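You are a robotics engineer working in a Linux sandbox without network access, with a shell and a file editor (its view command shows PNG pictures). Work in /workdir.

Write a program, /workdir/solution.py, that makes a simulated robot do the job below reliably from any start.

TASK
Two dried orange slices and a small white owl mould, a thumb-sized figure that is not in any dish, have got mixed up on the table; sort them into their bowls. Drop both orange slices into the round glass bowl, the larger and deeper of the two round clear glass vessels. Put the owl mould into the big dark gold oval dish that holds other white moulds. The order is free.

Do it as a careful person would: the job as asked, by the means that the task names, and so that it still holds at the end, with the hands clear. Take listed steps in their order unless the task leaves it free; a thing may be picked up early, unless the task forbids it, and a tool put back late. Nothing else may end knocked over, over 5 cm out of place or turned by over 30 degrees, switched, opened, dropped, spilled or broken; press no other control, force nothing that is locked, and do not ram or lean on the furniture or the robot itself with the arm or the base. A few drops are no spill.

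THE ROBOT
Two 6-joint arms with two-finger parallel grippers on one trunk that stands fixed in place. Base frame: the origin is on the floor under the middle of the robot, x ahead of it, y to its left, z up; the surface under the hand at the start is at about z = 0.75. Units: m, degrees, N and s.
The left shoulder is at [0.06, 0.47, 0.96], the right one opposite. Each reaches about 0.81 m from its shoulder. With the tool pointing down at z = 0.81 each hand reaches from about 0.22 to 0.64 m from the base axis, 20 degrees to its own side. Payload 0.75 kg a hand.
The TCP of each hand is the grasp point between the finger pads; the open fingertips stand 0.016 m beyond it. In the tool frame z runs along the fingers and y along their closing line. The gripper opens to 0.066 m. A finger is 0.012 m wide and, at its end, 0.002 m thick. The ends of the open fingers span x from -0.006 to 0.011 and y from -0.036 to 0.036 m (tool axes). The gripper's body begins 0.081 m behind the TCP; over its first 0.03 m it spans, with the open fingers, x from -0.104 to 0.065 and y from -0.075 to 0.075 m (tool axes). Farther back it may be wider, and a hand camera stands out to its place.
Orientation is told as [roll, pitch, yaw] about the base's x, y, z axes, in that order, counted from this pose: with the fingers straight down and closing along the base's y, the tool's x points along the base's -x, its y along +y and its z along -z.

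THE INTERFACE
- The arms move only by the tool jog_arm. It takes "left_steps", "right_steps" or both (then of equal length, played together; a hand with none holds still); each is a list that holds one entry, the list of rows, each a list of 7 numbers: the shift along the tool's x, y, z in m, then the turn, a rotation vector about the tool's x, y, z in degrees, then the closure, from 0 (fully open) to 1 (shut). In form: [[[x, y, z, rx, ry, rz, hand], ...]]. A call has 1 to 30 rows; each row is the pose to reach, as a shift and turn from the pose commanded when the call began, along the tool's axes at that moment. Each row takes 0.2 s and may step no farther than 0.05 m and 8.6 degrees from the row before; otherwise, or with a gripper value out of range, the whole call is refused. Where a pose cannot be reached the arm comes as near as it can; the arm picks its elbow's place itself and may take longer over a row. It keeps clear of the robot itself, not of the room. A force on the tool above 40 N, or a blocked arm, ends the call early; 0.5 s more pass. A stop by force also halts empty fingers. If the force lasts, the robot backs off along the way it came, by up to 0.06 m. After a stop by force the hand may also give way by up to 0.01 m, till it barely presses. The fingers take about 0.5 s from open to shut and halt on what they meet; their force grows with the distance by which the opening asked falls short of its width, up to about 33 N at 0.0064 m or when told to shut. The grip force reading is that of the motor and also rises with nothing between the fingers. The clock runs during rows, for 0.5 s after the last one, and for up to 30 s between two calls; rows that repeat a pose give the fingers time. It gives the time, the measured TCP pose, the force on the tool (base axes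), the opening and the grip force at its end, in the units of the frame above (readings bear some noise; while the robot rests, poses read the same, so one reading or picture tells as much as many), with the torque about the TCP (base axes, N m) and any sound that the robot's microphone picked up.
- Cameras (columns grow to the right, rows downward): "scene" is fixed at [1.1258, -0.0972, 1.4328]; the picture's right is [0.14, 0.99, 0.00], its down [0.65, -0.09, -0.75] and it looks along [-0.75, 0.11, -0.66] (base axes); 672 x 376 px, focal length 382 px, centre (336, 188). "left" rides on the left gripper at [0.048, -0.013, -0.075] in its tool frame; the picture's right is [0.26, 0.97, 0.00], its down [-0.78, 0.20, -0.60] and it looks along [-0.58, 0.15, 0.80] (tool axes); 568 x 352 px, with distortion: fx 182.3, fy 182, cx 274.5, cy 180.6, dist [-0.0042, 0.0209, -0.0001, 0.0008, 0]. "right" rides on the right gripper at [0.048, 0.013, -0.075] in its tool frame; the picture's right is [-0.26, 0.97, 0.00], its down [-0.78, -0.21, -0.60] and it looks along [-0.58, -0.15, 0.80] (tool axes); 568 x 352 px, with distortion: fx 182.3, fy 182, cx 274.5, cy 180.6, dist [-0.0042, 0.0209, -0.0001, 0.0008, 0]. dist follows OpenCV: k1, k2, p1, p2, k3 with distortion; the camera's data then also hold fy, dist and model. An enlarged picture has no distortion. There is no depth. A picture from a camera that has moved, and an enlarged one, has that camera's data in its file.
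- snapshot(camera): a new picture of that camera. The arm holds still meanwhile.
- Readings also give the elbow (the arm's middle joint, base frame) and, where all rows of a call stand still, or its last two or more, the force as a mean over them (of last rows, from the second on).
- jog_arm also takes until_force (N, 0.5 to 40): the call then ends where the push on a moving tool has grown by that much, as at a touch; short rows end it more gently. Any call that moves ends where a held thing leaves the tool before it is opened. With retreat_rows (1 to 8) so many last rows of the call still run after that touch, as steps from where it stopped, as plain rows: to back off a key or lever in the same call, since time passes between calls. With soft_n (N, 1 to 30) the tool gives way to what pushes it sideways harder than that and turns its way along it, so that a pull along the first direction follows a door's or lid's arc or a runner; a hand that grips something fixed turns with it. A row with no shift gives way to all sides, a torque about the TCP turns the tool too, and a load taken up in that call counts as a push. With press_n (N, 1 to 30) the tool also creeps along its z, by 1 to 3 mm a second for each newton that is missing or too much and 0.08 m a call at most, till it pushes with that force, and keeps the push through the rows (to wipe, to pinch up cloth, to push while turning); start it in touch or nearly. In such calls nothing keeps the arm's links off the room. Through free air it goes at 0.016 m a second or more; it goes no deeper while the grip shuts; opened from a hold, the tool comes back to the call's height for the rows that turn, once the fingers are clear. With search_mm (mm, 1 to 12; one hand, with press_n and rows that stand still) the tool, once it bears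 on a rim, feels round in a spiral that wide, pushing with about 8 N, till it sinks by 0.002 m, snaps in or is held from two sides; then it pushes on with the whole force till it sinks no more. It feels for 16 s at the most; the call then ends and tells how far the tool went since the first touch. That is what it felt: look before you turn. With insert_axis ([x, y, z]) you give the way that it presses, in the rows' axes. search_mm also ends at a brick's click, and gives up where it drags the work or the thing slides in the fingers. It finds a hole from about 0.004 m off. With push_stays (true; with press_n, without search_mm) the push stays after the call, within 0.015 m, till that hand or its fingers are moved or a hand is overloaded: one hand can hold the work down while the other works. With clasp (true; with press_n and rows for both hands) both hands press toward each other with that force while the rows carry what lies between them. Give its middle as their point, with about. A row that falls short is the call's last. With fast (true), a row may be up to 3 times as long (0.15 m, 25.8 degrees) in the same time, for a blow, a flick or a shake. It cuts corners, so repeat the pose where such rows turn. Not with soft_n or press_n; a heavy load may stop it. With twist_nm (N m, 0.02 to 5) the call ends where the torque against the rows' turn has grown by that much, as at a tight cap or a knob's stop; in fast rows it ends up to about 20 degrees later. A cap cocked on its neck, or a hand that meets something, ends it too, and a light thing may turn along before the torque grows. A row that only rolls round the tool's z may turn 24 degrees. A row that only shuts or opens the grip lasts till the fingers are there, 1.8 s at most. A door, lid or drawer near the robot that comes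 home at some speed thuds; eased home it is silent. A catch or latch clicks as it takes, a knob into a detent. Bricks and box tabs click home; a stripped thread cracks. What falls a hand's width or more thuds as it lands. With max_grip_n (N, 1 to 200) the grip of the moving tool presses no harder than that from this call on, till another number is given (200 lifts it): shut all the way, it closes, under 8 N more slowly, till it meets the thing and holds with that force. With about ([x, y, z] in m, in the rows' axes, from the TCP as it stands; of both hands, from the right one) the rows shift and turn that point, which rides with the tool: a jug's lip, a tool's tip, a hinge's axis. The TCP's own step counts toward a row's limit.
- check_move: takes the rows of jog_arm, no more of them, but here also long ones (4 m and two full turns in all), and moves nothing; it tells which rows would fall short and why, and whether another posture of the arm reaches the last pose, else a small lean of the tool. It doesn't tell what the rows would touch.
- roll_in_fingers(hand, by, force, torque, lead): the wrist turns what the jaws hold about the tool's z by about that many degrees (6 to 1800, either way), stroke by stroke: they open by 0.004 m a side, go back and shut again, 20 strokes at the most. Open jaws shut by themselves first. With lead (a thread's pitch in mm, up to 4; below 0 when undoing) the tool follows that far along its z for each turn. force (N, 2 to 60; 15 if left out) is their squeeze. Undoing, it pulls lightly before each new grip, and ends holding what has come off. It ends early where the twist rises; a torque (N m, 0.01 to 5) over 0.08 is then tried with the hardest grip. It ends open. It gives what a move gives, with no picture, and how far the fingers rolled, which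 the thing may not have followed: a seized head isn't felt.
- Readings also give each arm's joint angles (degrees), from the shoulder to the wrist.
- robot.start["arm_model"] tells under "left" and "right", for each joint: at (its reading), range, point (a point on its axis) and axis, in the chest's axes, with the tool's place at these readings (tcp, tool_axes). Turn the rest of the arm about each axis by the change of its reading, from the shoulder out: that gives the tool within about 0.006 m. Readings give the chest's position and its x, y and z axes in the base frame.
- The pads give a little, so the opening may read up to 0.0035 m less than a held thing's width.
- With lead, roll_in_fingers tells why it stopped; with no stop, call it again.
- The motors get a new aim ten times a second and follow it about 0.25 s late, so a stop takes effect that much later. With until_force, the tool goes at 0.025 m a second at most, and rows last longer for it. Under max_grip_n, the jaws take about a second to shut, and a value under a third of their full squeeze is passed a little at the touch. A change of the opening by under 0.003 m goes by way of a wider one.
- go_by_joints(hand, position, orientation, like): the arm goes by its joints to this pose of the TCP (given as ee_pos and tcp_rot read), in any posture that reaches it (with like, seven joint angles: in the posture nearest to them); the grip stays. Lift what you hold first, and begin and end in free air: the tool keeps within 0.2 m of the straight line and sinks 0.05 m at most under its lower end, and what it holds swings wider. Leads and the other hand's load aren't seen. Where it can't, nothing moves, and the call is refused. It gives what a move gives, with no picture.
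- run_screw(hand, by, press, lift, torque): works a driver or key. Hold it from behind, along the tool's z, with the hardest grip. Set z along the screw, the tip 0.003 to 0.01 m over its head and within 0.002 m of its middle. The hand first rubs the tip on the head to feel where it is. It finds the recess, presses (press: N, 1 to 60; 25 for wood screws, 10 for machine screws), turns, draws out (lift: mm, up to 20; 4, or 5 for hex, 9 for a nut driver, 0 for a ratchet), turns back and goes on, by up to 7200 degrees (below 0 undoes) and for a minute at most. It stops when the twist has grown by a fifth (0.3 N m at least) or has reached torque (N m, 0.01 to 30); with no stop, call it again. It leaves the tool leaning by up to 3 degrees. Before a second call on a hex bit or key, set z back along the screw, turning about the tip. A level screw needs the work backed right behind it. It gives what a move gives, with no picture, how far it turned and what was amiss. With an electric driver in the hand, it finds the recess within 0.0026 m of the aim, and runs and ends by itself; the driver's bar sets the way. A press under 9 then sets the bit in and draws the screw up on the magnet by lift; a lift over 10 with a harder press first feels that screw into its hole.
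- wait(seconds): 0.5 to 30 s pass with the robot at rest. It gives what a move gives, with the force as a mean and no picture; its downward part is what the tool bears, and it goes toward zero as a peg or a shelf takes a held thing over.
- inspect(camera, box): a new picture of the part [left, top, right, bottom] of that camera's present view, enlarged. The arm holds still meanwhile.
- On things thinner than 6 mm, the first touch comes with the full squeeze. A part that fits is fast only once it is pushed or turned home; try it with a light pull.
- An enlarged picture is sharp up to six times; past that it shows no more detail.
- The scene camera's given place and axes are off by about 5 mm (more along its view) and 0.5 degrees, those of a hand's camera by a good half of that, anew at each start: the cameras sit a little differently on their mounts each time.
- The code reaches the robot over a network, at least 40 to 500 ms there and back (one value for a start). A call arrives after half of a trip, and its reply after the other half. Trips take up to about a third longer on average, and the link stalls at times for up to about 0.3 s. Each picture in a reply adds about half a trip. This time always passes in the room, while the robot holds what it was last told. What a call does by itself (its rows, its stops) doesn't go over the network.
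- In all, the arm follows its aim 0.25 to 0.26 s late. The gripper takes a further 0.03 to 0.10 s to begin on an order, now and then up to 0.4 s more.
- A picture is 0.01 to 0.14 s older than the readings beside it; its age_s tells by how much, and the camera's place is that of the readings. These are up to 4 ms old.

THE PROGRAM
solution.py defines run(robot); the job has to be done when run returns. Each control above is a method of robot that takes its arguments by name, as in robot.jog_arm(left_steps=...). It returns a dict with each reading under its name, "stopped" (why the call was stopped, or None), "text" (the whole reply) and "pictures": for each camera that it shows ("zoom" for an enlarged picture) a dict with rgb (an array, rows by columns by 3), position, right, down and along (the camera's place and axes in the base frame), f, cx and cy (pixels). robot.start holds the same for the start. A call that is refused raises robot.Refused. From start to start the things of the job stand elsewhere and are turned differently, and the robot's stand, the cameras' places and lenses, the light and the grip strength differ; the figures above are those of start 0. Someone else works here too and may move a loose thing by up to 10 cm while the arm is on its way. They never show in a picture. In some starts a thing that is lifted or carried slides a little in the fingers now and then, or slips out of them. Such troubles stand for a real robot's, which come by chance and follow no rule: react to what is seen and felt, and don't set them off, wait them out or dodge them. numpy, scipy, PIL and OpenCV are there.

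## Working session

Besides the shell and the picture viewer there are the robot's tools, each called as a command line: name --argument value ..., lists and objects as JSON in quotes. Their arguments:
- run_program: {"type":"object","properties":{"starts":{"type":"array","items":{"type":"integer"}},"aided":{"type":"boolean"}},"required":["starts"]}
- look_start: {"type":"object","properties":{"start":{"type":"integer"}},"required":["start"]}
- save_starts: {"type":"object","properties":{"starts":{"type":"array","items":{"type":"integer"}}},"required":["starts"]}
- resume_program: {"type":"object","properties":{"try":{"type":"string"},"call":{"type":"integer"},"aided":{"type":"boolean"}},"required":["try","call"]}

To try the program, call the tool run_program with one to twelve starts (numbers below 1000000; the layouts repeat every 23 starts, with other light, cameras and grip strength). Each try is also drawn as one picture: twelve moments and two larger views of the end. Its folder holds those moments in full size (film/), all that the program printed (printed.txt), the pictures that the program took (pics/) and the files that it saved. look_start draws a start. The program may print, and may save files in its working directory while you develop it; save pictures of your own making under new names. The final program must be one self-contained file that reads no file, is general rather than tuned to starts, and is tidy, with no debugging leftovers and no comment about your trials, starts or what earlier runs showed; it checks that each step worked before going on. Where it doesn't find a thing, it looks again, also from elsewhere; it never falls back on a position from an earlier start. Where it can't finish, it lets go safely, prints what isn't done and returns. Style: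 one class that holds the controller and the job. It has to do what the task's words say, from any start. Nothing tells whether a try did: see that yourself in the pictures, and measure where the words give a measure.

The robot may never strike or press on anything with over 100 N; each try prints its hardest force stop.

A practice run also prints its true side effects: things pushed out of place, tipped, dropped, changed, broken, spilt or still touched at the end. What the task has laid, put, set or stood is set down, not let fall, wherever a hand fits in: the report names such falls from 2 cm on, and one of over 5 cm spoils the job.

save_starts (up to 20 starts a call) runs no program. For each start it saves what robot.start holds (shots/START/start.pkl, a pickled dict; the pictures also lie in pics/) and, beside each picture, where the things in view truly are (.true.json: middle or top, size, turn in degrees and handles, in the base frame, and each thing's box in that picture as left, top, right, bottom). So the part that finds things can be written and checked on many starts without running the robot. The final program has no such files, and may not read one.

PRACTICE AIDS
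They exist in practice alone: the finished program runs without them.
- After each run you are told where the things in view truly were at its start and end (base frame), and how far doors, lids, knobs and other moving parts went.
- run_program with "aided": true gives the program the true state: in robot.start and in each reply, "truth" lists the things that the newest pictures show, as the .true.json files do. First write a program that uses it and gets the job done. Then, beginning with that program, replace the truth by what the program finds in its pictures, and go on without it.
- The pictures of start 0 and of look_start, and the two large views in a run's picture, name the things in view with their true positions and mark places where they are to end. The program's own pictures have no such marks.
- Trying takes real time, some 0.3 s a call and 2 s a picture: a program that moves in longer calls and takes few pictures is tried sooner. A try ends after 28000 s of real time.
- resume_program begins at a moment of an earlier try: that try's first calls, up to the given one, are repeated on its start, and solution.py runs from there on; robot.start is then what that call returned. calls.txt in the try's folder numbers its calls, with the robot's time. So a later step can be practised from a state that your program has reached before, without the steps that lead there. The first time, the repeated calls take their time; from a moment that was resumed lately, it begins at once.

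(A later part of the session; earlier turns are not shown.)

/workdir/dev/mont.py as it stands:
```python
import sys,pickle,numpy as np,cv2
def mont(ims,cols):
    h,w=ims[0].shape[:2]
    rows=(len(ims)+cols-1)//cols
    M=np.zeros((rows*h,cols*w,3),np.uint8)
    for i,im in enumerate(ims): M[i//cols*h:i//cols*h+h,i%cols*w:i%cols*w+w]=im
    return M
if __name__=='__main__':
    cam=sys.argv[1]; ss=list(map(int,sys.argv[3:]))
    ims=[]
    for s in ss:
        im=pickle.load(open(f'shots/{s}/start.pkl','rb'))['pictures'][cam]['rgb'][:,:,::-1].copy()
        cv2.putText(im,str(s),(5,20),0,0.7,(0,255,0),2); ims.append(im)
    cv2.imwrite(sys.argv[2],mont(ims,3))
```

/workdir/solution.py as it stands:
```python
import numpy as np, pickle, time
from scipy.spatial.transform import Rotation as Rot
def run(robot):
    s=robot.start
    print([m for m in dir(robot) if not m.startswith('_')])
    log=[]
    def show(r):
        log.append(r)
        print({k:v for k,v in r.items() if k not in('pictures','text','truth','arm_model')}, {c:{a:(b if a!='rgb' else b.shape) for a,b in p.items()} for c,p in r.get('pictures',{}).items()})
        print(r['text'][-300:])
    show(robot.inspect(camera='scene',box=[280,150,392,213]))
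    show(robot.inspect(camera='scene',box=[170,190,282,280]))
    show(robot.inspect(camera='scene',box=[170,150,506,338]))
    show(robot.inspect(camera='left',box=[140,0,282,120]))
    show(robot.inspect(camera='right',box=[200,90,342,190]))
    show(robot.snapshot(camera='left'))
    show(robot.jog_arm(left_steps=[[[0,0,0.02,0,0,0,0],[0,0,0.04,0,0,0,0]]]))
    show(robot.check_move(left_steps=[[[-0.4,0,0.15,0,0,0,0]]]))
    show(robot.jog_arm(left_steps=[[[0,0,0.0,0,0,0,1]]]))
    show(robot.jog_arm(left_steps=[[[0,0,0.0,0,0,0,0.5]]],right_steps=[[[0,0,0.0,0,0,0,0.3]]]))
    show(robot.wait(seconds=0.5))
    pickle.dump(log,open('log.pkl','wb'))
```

View /workdir/dev/a.png

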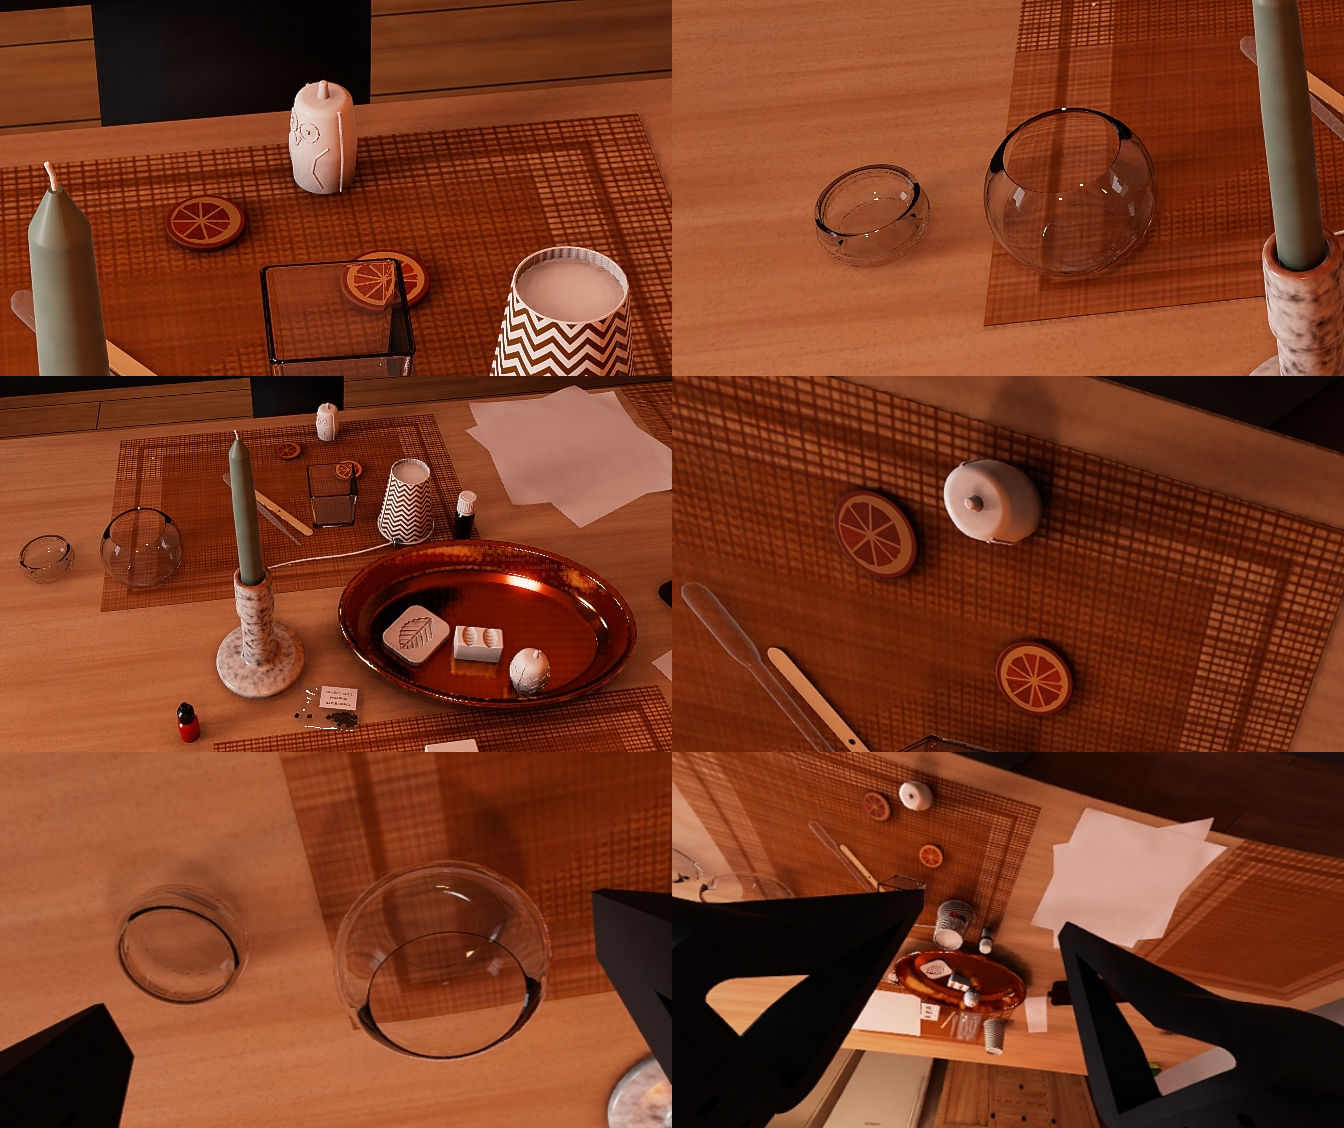

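```bash
cd /workdir; cat > dev/lib0.py <<'E'
import numpy as np, pickle, time, cv2
from scipy.spatial.transform import Rotation as Rot
R0=np.diag([-1.,1,-1])
def rpy2R(r): return Rot.from_euler('xyz',r,degrees=True).as_matrix()@R0
def R2rpy(R): return Rot.from_matrix(R@R0).as_euler('xyz',degrees=True)
def toolR(az,tilt,spin=0):
    # lean outward along azimuth az by tilt; spin about tool z
    return Rot.from_euler('z',az,degrees=True).as_matrix()@Rot.from_euler('y',-tilt,degrees=True).as_matrix()@Rot.from_euler('z',spin,degrees=True).as_matrix()@R0
class B:
    def __init__(s,robot):
        s.r=robot; s.last=robot.start; s.grip={'left':0,'right':0}; s.log=[]
    def pose(s,h): return np.array(s.last[h+'_ee_pos']),rpy2R(s.last[h+'_tcp_rot'])
    def rel(s,h,dp,dR,R,grip=None,hold=0,step=0.03,**kw):
        rv=Rot.from_matrix(dR).as_rotvec(degrees=True)
        d=R.T@dp; rv=R.T@rv
        n=int(max(1,np.ceil(np.linalg.norm(d)/step),np.ceil(np.linalg.norm(rv)/7)))
        if grip is not None: s.grip[h]=grip
        rows=[[*(d*k/n),*(rv*k/n),s.grip[h]] for k in range(1,n+1)]
        rows+= [rows[-1]]*hold
        s.last=s.r.jog_arm(**{h+'_steps':[[list(map(float,r)) for r in rows]]},**kw)
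        return s.last
    def go(s,h,p,R,**kw):
        p0,Rm=s.pose(h)
        return s.rel(h,np.array(p)-p0,R@Rm.T,Rm,**kw)
    def rec(s,tag,pic=None,**kw):
        s.log.append(dict(tag=tag,state={k:v for k,v in s.last.items() if k not in('pictures','text')},pic=pic,**kw))
    def snap(s,cam,tag,**kw):
        r=s.r.snapshot(camera=cam); s.rec(tag,r['pictures'][cam],truth=r.get('truth'),cam=cam,**kw)
    def zoom(s,cam,box,tag,**kw):
        r=s.r.inspect(camera=cam,box=[int(b) for b in box]); s.rec(tag,r['pictures']['zoom'],truth=r.get('truth'),cam=cam,**kw)
    def tiles(s,z=3,tag='tile'):
        c=s.r.start['pictures']['scene']
        g=np.array([[x,y,0.75] for x in np.arange(0.18,0.81,0.03) for y in np.arange(-0.42,0.43,0.03)])-c['position']
        uv=np.stack([g@c['right'],g@c['down']],1)/(g@c['along'])[:,None]*c['f']+[c['cx'],c['cy']]
        H,W=c['rgb'].shape[:2]
        uv=np.clip(uv,0,[W,H]); lo,hi=uv.min(0),uv.max(0)
        w,h=W/z,H/z
        nx,ny=int(np.ceil((hi[0]-lo[0])/w)),int(np.ceil((hi[1]-lo[1])/h))
        for x in np.linspace(lo[0],hi[0]-w,nx):
            for y in np.linspace(lo[1],hi[1]-h,ny):
                s.zoom('scene',[x,y,x+w,y+h],tag)
    def save(s): pickle.dump(s.log,open('log.pkl','wb'))
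E
cat dev/lib0.py > solution.py; cat >> solution.py <<'E'
def run(robot):
    b=B(robot)
    def pr(h,p,R):
        pm,Rm=b.pose(h)
        print(h,'err mm',np.round((pm-p)*1000,1),'deg',np.round(Rot.from_matrix(Rm@R.T).as_rotvec(degrees=True),2),b.last[h+'_joint angles'],b.last[h+'_ft_force'],b.last['stopped'],b.last['time_s'])
    park={'left':([0.25,0.45,1.08],toolR(0,0)),'right':([0.25,-0.45,1.08],toolR(0,0))}
    for h in park: b.go(h,*park[h]); pr(h,*park[h])
    b.tiles()
    for h,sg in(('left',1),('right',-1)):
        for p,az,tilt in [([0.3,0.15,1.02],0,0),([0.3,0.10,1.02],0,0),([0.34,0.10,1.02],0,0),([0.34,0.10,0.95],0,0),([0.34,0.10,0.90],0,0),([0.34,0.10,0.95],0,0),([0.34,0.10,0.95],-45,0),([0.34,0.10,0.95],-90,0),([0.34,0.10,0.95],45,0),
                          ([0.3,-0.0,0.95],-60,0),([0.34,-0.05,0.92],-60,15),([0.34,-0.12,0.92],-60,30),([0.45,0.2,0.95],-30,0),([0.25,0.2,0.95],-30,0)]:
            p=np.array(p)*[1,sg,1]; R=toolR(az*sg,tilt)
            b.go(h,p,R); pr(h,p,R)
            b.snap(h,'view')
        b.go(h,*park[h])
    # side views of the gripper
    b.save()
E
```

```text
(no output)
```

run_program --starts '[0,3,13]' --aided true

```text
start 0: the program ran to its end; ended at 74 s after 66 calls; force stops 0; side effects: none; picture: runs/004_start0/film.png
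truly, at the start (base frame, m): owl mould middle [0.305, 0.016, 0.779], turned -7.0 degrees; oval dish middle [0.667, 0.134, 0.77], turned -100.0 degrees; dried orange slice middle [0.385, 0.033, 0.753], turned -4.0 degrees; round glass bowl middle [0.523, -0.226, 0.787], turned 76.0 degrees; dried orange slice middle [0.334, -0.043, 0.753], turned 176.0 degrees; tealight glass middle [0.503, -0.34, 0.764], turned -90.0 degrees; taper candle middle [0.663, -0.103, 0.962], turned -90.0 degrees; pipette middle [0.444, -0.088, 0.758], turned 33.0 degrees; paper cup middle [0.492, 0.089, 0.796], turned 108.0 degrees; fragrance bottle cap middle [0.517, 0.154, 0.806], turned -98.0 degrees; wooden wick holder middle [0.448, -0.065, 0.752], turned 38.0 degrees; place mat middle [0.427, -0.051, 0.751], turned -90.0 degrees; square glass middle [0.46, 0.0, 0.78], turned -93.0 degrees; fragrance bottle middle [0.517, 0.154, 0.78], turned -98.0 degrees; candlestick middle [0.663, -0.103, 0.818], turned -60.0 degrees; paper towel middle [0.371, 0.344, 0.751], its own corners [[0.262, 0.233, 0.754], [0.478, 0.231, 0.753], [0.48, 0.456, 0.757], [0.264, 0.458, 0.754]], 100% lying open
truly, at the end (base frame, m): owl mould middle [0.305, 0.016, 0.779], turned -7.0 degrees; oval dish middle [0.667, 0.134, 0.77], turned -100.0 degrees; dried orange slice middle [0.385, 0.033, 0.753], turned -4.0 degrees; round glass bowl middle [0.523, -0.226, 0.787], turned 76.0 degrees; dried orange slice middle [0.334, -0.043, 0.753], turned 176.0 degrees; paper towel middle [0.371, 0.344, 0.751], its own corners [[0.262, 0.233, 0.754], [0.478, 0.231, 0.753], [0.48, 0.456, 0.757], [0.264, 0.458, 0.754]], 100% lying open; paper towel middle [0.381, 0.355, 0.75], its own corners [[0.321, 0.212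, 0.75], [0.527, 0.302, 0.75], [0.441, 0.499, 0.752], [0.235, 0.409, 0.748]], 100% lying open; tealight glass middle [0.503, -0.34, 0.764], turned -90.0 degrees; place mat middle [0.4, 0.698, 0.751], turned -90.0 degrees
.0, 77.8, -37.0] [7.9, -11.0, -2.6] None 20.4
left err mm [ 0.8 -0.7  4.4] deg [-0.28 -0.28 -0.6 ] [52.9, 22.5, 0.0, 79.2, 0.0, 78.0, 97.2] [7.4, -8.5, -0.3] None 25.2
left err mm [ 1.1  0.5 14. ] deg [-1.07 -0.74  0.7 ] [62.9, 35.6, 0.0, 55.4, -0.2, 87.7, 3.6] [-12.7, 25.0, -6.5] None 29.0
left err mm [-4.1 -1.5  4.1] deg [-0.21 -0.23 -0.67] [62.3, 40.2, 0.0, 56.2, -0.6, 68.3, 1.7] [0.7, -2.0, 5.1] None 30.4
left err mm [ 1.8  3.7 -7.9] deg [0.95 0.35 0.1 ] [65.1, 45.9, 0.0, 51.6, -3.3, 53.7, 6.5] [-12.1, 26.0, -0.5] None 31.9
left err mm [  0.9  -6.5 -19.3] deg [-0.36  1.37 -0.09] [34.8, 27.2, 0.0, 76.1, 1.1, 77.6, 4.5] [13.0, -8.9, -3.6] None 35.1
left err mm [2.9 2.6 5.5] deg [ 0.49 -0.75  0.2 ] [54.7, -2.0, 0.0, 112.8, -0.9, 69.2, 25.1] [9.9, -11.6, 2.4] None 37.3
right err mm [ 0.3 -3.1 -0.9] deg [-0.4 -0.3  0.2] [53.1, 7.7, 0.0, 88.1, -0.4, 84.3, 52.9] [-8.6, -12.1, -7.4] None 43.0
right err mm [ 0.3 -0.3 -0.1] deg [-0.2 -0.2  0.1] [57.1, 16.4, 0.0, 75.8, -0.2, 87.9, 56.9] [-9.9, -16.3, -7.7] None 44.2
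right err mm [-0.5  2.7  0. ] deg [-0.2 -0.1 -0. ] [53.2, 21.7, 0.0, 67.7, -0.1, 90.8, 53.1] [-12.4, -15.7, -8.6] None 45.5
right err mm [0.5 3.1 6. ] deg [ 0.2 -0.4  0.1] [53.1, 22.8, 0.0, 78.3, -0.1, 78.6, 53.0] [2.0, 3.6, 5.5] None 47.0
right err mm [ 0.8 -0.9  2.3] deg [ 0.4  0.3 -0.1] [52.5, 25.2, 0.0, 85.0, 0.5, 69.6, 52.4] [2.1, 4.1, 6.1] None 48.2
right err mm [ -0.9  -3.2 -24.4] deg [-2.    1.8  -0.07] [52.7, 25.1, 0.0, 80.5, 0.3, 77.0, 52.7] [-0.4, -1.8, -9.3] None 49.4
right err mm [-0.9 -0.3  0.5] deg [-0.35 -0.35 -0.3 ] [53.1, 22.6, 0.0, 79.6, -0.5, 77.9, 8.5] [-2.2, -1.4, -9.3] None 51.7
right err mm [-0.7  1.   3.4] deg [ 0.5 -0.2  0.1] [53.0, 22.3, 0.0, 79.5, 0.1, 77.7, -37.1] [0.8, 2.4, -5.8] None 54.1
right err mm [0.7 0.8 6.3] deg [ 0.5  -0.49  0.4 ] [52.9, 22.2, 0.0, 79.2, 0.0, 77.9, 97.4] [-3.1, -3.2, -5.1] None 58.9
right err mm [ 2.1 -1.2  8.3] deg [ 0.85 -0.73 -0.6 ] [62.8, 35.9, 0.0, 56.0, -0.3, 87.1, 3.4] [-10.9, -22.2, -7.4] None 62.8
right err mm [-3.2  0.3 -0.4] deg [-0.73  0.53  0.13] [62.1, 41.3, 0.0, 55.0, -0.4, 69.7, 2.0] [-12.2, -21.2, -1.9] None 64.2
right err mm [ 2.2 -1.   0.4] deg [-0.22  0.02 -0.05] [65.2, 45.6, 0.0, 50.8, -3.4, 54.0, 6.5] [-10.4, -24.1, -2.2] None 65.6
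right err mm [  0.    5.4 -17.6] deg [0.48 0.97 0.2 ] [34.8, 26.6, 0.0, 76.9, 1.0, 77.1, 4.3] [13.7, 10.0, -2.2] None 68.8
right err mm [ 0.2 -2.6  4.1] deg [-0.32 -0.65 -0.1 ] [55.0, -2.2, 0.0, 113.4, -0.7, 68.7, 25.3] [9.1, 11.4, 1.5] None 71.2

start 3: the program ran to its end; ended at 71 s after 64 calls; force stops 0; side effects: none; picture: runs/004_start3/film.png
truly, at the start (base frame, m): owl mould middle [0.368, 0.112, 0.779], turned 96.0 degrees; oval dish middle [0.667, 0.184, 0.77], turned -100.0 degrees; dried orange slice middle [0.313, -0.047, 0.753], turned 62.0 degrees; round glass bowl middle [0.345, -0.172, 0.787], turned 160.0 degrees; dried orange slice middle [0.331, 0.024, 0.753], turned -132.0 degrees; paper cup middle [0.492, 0.139, 0.796], turned 108.0 degrees; square glass middle [0.46, 0.05, 0.78], turned -93.0 degrees; fragrance bottle cap middle [0.517, 0.204, 0.806], turned -98.0 degrees; pipette middle [0.444, -0.038, 0.758], turned 33.0 degrees; fragrance bottle middle [0.517, 0.204, 0.78], turned -98.0 degrees; place mat middle [0.427, -0.001, 0.751], turned -90.0 degrees; wooden wick holder middle [0.448, -0.015, 0.752], turned 38.0 degrees; taper candle middle [0.663, -0.053, 0.962], turned -90.0 degrees; long candle wick middle [0.532, 0.034, 0.757], turned -85.0 degrees; paper towel middle [0.371, 0.394, 0.751], its own corners [[0.262, 0.283, 0.754], [0.478, 0.281, 0.753], [0.48, 0.505, 0.757], [0.264, 0.508, 0.754]], 100% lying open; tealight glass middle [0.503, -0.29, 0.764], turned -90.0 degrees
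truly, at the end (base frame, m): owl mould middle [0.368, 0.112, 0.779], turned 96.0 degrees; oval dish middle [0.667, 0.184, 0.77], turned -100.0 degrees; dried orange slice middle [0.313, -0.047, 0.753], turned 62.0 degrees; round glass bowl middle [0.345, -0.172, 0.787], turned 160.0 degrees; dried orange slice middle [0.331, 0.024, 0.753], turned -132.0 degrees; paper towel middle [0.371, 0.394, 0.751], its own corners [[0.262, 0.283, 0.754], [0.478, 0.281, 0.753], [0.48, 0.505, 0.757], [0.264, 0.508, 0.754]], 100% lying open; paper towel middle [0.381, 0.405, 0.75], its own corners [[0.321, 0.262, 0.75], [0.527, 0.352, 0.75], [0.441, 0.549, 0.752], [0.235, 0.459, 0.748]], 100% lying open; tealight glass middle [0.503, -0.29, 0.764], turned -90.0 degrees
 -0.1, 78.0, -37.2] [12.1, -15.8, 2.0] None 19.5
left err mm [ 0.  -1.1  3.3] deg [-0.57 -0.28 -1.  ] [52.9, 22.3, 0.0, 79.5, 0.1, 77.5, 96.9] [10.3, -13.3, 3.4] None 24.2
left err mm [1.3 2.9 9. ] deg [-0.76 -0.68  0.8 ] [62.8, 35.5, 0.0, 56.6, -0.2, 87.0, 3.5] [-11.7, 22.4, -6.6] None 28.0
left err mm [-3.1 -0.1  0.2] deg [ 0.92  0.41 -0.47] [62.1, 41.3, 0.0, 54.8, -0.5, 70.0, 1.7] [-12.1, 22.7, -2.5] None 29.3
left err mm [ 1.2  1.1 -1.7] deg [ 0.13 -0.02  0.25] [65.3, 45.5, 0.0, 51.4, -3.5, 53.4, 6.8] [-11.4, 24.3, -2.0] None 30.6
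left err mm [  1.   -4.1 -19.6] deg [-0.36  1.37 -0.19] [34.6, 27.0, 0.0, 76.5, 1.1, 77.5, 4.1] [1.1, -0.5, -7.5] None 33.7
left err mm [ 1.8 -1.3  7.4] deg [-0.15 -1.07  0.2 ] [55.1, -2.1, 0.0, 112.6, -0.8, 68.9, 25.5] [8.0, -11.8, 2.6] None 35.8
right err mm [-0.9 -3.1  1. ] deg [-0.3 -0.6 -0. ] [53.3, 7.5, 0.0, 88.1, -0.6, 84.4, 53.3] [-10.0, -13.4, -6.9] None 41.4
right err mm [1.8 0.3 0. ] deg [-0.4 -0.3  0.1] [57.1, 16.7, 0.0, 75.4, -0.4, 88.2, 56.9] [-10.4, -17.4, -7.0] None 42.4
right err mm [-1.3  2.6 -0.7] deg [-0.2  0.2  0.1] [53.2, 21.7, 0.0, 67.9, 0.1, 90.7, 53.1] [-11.4, -13.0, -6.2] None 43.7
right err mm [2.  2.8 5.9] deg [ 0.5 -0.2  0. ] [52.8, 22.8, 0.0, 78.3, 0.2, 78.4, 52.7] [1.6, 3.4, 5.7] None 45.1
right err mm [0.1 0.2 0.7] deg [ 0.4 -0.1  0. ] [52.8, 25.2, 0.0, 85.3, 0.2, 69.1, 52.6] [2.5, 2.9, 6.5] None 46.1
right err mm [ -2.7  -4.  -27.1] deg [-2.2   1.9  -0.06] [52.7, 25.2, 0.0, 81.0, 0.2, 76.7, 52.7] [-1.3, -0.5, -9.2] None 47.3
right err mm [1.3 0.1 2.8] deg [-0.28  0.   -0.4 ] [52.8, 22.9, 0.0, 78.7, -0.2, 78.7, 8.2] [-0.5, -0.5, -9.2] None 49.4
right err mm [1.8 1.7 4.4] deg [ 0.2 -0.3 -0. ] [52.9, 22.8, 0.0, 78.7, -0.1, 78.2, -37.1] [12.2, 15.1, 0.5] None 51.5
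right err mm [-0.8  1.8  2. ] deg [ 0.5  -0.21  0.5 ] [53.0, 22.5, 0.0, 79.6, 0.1, 77.4, 97.5] [9.7, 13.7, 0.7] None 56.2
right err mm [ 0.3 -3.2 14. ] deg [ 1.06 -0.96 -0.5 ] [62.9, 34.9, 0.0, 56.7, -0.4, 87.1, 3.4] [-11.7, -24.1, -6.8] None 59.9
right err mm [-2.2  0.9 -1.1] deg [-0.22  0.02  0.47] [62.1, 40.9, 0.0, 55.9, -0.5, 68.4, 1.7] [-13.2, -23.0, -3.4] None 61.4
right err mm [ 0.4 -3.2  0.4] deg [-0.6   0.55 -0.3 ] [65.2, 45.3, 0.0, 51.1, -3.1, 54.5, 6.7] [-11.6, -24.5, -2.0] None 62.7
right err mm [  1.7   6.4 -20.2] deg [0.43 1.06 0.19] [34.8, 27.1, 0.0, 76.4, 1.0, 77.1, 4.4] [15.4, 10.3, -2.8] None 65.8
right err mm [ 2.6 -1.6  4.8] deg [-0.41 -0.7  -0.1 ] [54.9, -1.9, 0.0, 112.8, -0.9, 69.0, 25.2] [9.9, 12.3, 2.0] None 68.1

start 13: the program ran to its end; ended at 80 s after 64 calls; force stops 0; side effects: none; picture: runs/004_start13/film.png
truly, at the start (base frame, m): owl mould middle [0.313, 0.146, 0.779], turned 70.0 degrees; oval dish middle [0.617, 0.134, 0.77], turned -100.0 degrees; dried orange slice middle [0.279, -0.002, 0.753], turned 100.0 degrees; round glass bowl middle [0.399, -0.229, 0.787], turned -123.0 degrees; dried orange slice middle [0.257, -0.117, 0.753], turned 28.0 degrees; fragrance bottle cap middle [0.467, 0.154, 0.806], turned -98.0 degrees; paper cup middle [0.442, 0.089, 0.796], turned 108.0 degrees; fragrance bottle middle [0.467, 0.154, 0.78], turned -98.0 degrees; pipette middle [0.394, -0.088, 0.758], turned 33.0 degrees; square glass middle [0.41, 0.0, 0.78], turned -93.0 degrees; taper candle middle [0.613, -0.103, 0.962], turned -90.0 degrees; wooden wick holder middle [0.398, -0.065, 0.752], turned 38.0 degrees; place mat middle [0.377, -0.051, 0.751], turned -90.0 degrees; paper towel middle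 [0.321, 0.344, 0.751], its own corners [[0.212, 0.233, 0.754], [0.428, 0.231, 0.753], [0.43, 0.455, 0.757], [0.214, 0.458, 0.754]], 100% lying open; paper towel middle [0.331, 0.355, 0.75], its own corners [[0.271, 0.212, 0.75], [0.477, 0.302, 0.75], [0.391, 0.499, 0.752], [0.185, 0.409, 0.748]], 100% lying open; long candle wick middle [0.482, -0.016, 0.757], turned -85.0 degrees
truly, at the end (base frame, m): owl mould middle [0.313, 0.146, 0.779], turned 70.0 degrees; oval dish middle [0.617, 0.134, 0.77], turned -100.0 degrees; dried orange slice middle [0.279, -0.002, 0.753], turned 100.0 degrees; round glass bowl middle [0.399, -0.229, 0.787], turned -123.0 degrees; dried orange slice middle [0.257, -0.117, 0.753], turned 28.0 degrees; paper towel middle [0.331, 0.355, 0.75], its own corners [[0.271, 0.212, 0.75], [0.477, 0.302, 0.75], [0.391, 0.499, 0.752], [0.185, 0.409, 0.748]], 100% lying open; paper towel middle [0.321, 0.344, 0.751], its own corners [[0.212, 0.233, 0.754], [0.428, 0.231, 0.753], [0.43, 0.455, 0.757], [0.214, 0.458, 0.754]], 100% lying open; tealight glass middle [0.453, -0.34, 0.764], turned -90.0 degrees; place mat middle [0.35, 0.698, 0.751], turned -90.0 degrees
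 0.0, 78.1, -37.2] [6.6, -10.7, -0.9] None 22.0
left err mm [ 0.6 -1.2  4. ] deg [-0.28 -0.42 -0.5 ] [53.0, 22.5, 0.0, 79.2, -0.1, 77.9, 97.5] [9.4, -13.0, 1.3] None 27.1
left err mm [ 1.1  2.1 11.1] deg [-1.19 -0.93  1.1 ] [62.8, 35.2, 0.0, 56.7, -0.3, 86.7, 3.9] [-10.4, 21.9, -5.5] None 31.1
left err mm [-4.5 -0.3 -0.4] deg [ 1.04  0.59 -0.8 ] [62.2, 41.3, 0.0, 54.9, -0.3, 70.0, 1.4] [-11.4, 20.5, -2.5] None 32.7
left err mm [ 3.4  1.8 -0.3] deg [-0.09 -0.05  0.  ] [65.1, 45.3, 0.0, 51.5, -3.2, 53.3, 6.2] [-8.6, 19.5, -0.6] None 34.3
left err mm [ -2.4  -4.9 -17.9] deg [-0.19  1.27  0.01] [35.0, 26.5, 0.0, 77.1, 0.9, 77.4, 4.7] [9.4, -6.7, -4.8] None 37.7
left err mm [3.3 1.1 5.6] deg [-0.09 -0.76  0.2 ] [54.7, -2.0, 0.0, 112.8, -0.7, 68.7, 25.1] [8.6, -10.1, 1.6] None 40.1
right err mm [-2.3 -2.9 -0.4] deg [-0.2 -0.3  0.1] [53.3, 7.4, 0.0, 88.4, -0.3, 84.2, 53.1] [-8.0, -10.8, -6.0] None 46.0
right err mm [ 0.  -0.3 -0.4] deg [-0.1 -0.1  0.3] [57.0, 16.2, 0.0, 76.1, -0.1, 87.7, 56.7] [-7.0, -13.8, -6.5] None 47.5
right err mm [-1.3  2.3  0. ] deg [-0.3  0.1 -0.2] [53.2, 21.7, 0.0, 67.7, 0.0, 90.9, 53.4] [-10.9, -14.5, -5.6] None 49.0
right err mm [1.9 2.4 1.9] deg [ 0.2 -0.2  0.1] [52.9, 23.0, 0.0, 78.7, 0.0, 78.0, 52.8] [2.5, 4.4, 5.3] None 50.7
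right err mm [ 0.9 -0.1  3.1] deg [ 0.2 -0.3  0.2] [52.8, 25.2, 0.0, 84.9, 0.0, 69.6, 52.6] [1.0, 2.7, 5.5] None 52.1
right err mm [ -2.3  -2.6 -21.7] deg [-1.8   1.8  -0.07] [52.7, 24.8, 0.0, 80.5, 0.4, 77.2, 52.7] [-0.6, 0.4, -8.0] None 53.6
right err mm [ 1.2 -0.8  0. ] deg [-0.14  0.   -0.6 ] [52.8, 22.8, 0.0, 79.4, -0.1, 77.9, 8.3] [1.6, 1.0, -7.0] None 56.0
right err mm [0.5 0.5 3.3] deg [ 0.2 -0.4 -0.3] [52.9, 22.5, 0.0, 79.4, -0.2, 77.8, -36.7] [7.7, 8.0, -2.4] None 58.4
right err mm [-1.   2.1  3.8] deg [ 0.57 -0.13  1.3 ] [53.0, 22.4, 0.0, 79.4, 0.3, 77.7, 96.6] [7.2, 9.6, 0.7] None 63.4
right err mm [ 2.8 -2.4 10.1] deg [ 0.79 -0.82 -1.1 ] [62.7, 35.7, 0.0, 56.1, -0.4, 87.2, 3.7] [-9.9, -19.6, -5.4] None 67.4
right err mm [-4.4 -0.3  0. ] deg [-0.78  0.45  0.5 ] [62.2, 40.9, 0.0, 55.5, -0.5, 69.4, 1.8] [-10.1, -17.8, -2.2] None 69.1
right err mm [ 1.9 -0.6 -0.6] deg [ 0.09 -0.25 -0.1 ] [65.3, 45.4, 0.0, 51.5, -3.6, 53.1, 6.7] [-9.9, -21.4, -1.8] None 70.7
right err mm [  0.1   5.5 -16.7] deg [ 0.34  1.01 -0.  ] [34.9, 26.7, 0.0, 76.5, 0.9, 77.5, 4.6] [12.3, 8.6, -2.2] None 74.1
right err mm [ 3.4 -2.1  4.4] deg [-0.25 -0.37  0.1 ] [54.5, -1.8, 0.0, 112.8, -0.5, 69.0, 24.4] [7.2, 10.9, 1.8] None 76.5
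```

```bash
cd /workdir; cat > dev/geo.py <<'E'
import numpy as np,cv2,pickle
from scipy.spatial.transform import Rotation as Rot
class Cam:
    def __init__(s,p):
        s.img=p['rgb']; s.pos=np.array(p['position'],float)
        s.R=Rot.from_matrix(np.stack([p['right'],p['down'],p['along']],1)).as_matrix()
        s.K=np.array([[p['f'],0,p['cx']],[0,p.get('fy',p['f']),p['cy']],[0,0,1.]])
        s.dist=np.array(p.get('dist',np.zeros(5)),float)
    def proj(s,P):
        c=(P-s.pos)@s.R
        z=np.maximum(c[...,2],1e-3)
        x,y=c[...,0]/z,c[...,1]/z
        k1,k2,p1,p2,k3=s.dist
        r2=np.minimum(x*x+y*y,6)
        g=1+r2*(k1+r2*(k2+r2*k3))
        xd=x*g+2*p1*x*y+p2*(r2+2*x*x); yd=y*g+p1*(r2+2*y*y)+2*p2*x*y
        return np.stack([xd*s.K[0,0]+s.K[0,2]-.5,yd*s.K[1,1]+s.K[1,2]-.5],-1)
    def ortho(s,x0,y0,nx,ny,res,z=0.751):
        X,Y=np.meshgrid(x0+np.arange(nx)*res,y0+np.arange(ny)*res,indexing='ij')
        uv=s.proj(np.stack([X,Y,np.full_like(X,z)],-1)).astype(np.float32)
        H,W=s.img.shape[:2]
        m=(uv[...,0]>=0)&(uv[...,0]<=W-1)&(uv[...,1]>=0)&(uv[...,1]<=H-1)
        o=cv2.remap(s.img,uv,None,cv2.INTER_LINEAR); o[~m]=0
        return o,m
G=(0.12,-0.5,750,1000,0.001)
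def mosaic(cams):
    O=np.zeros((G[2],G[3],3),np.uint8); M=np.zeros(O.shape[:2],bool)
    for c in cams:
        o,m=c.ortho(*G); O[m]=o[m]; M|=m
    return O,M
E
python3 - <<'E'
import sys; sys.path.insert(0,'dev')
from geo import *
from mont import mont
ims=[]
for s in (0,13):
    L=pickle.load(open(f'runs/004_start{s}/log.pkl','rb'))
    O,M=mosaic([Cam(e['pic']) for e in L if e['tag']=='tile'])
    V=[e for e in L if e['tag']=='view']
    ims+=[O,Cam(V[0]['pic']).ortho(*G)[0]]
cv2.imwrite('dev/a.png',mont(ims,2)[:,:,::-1])
E
```

```text
(no output)
```

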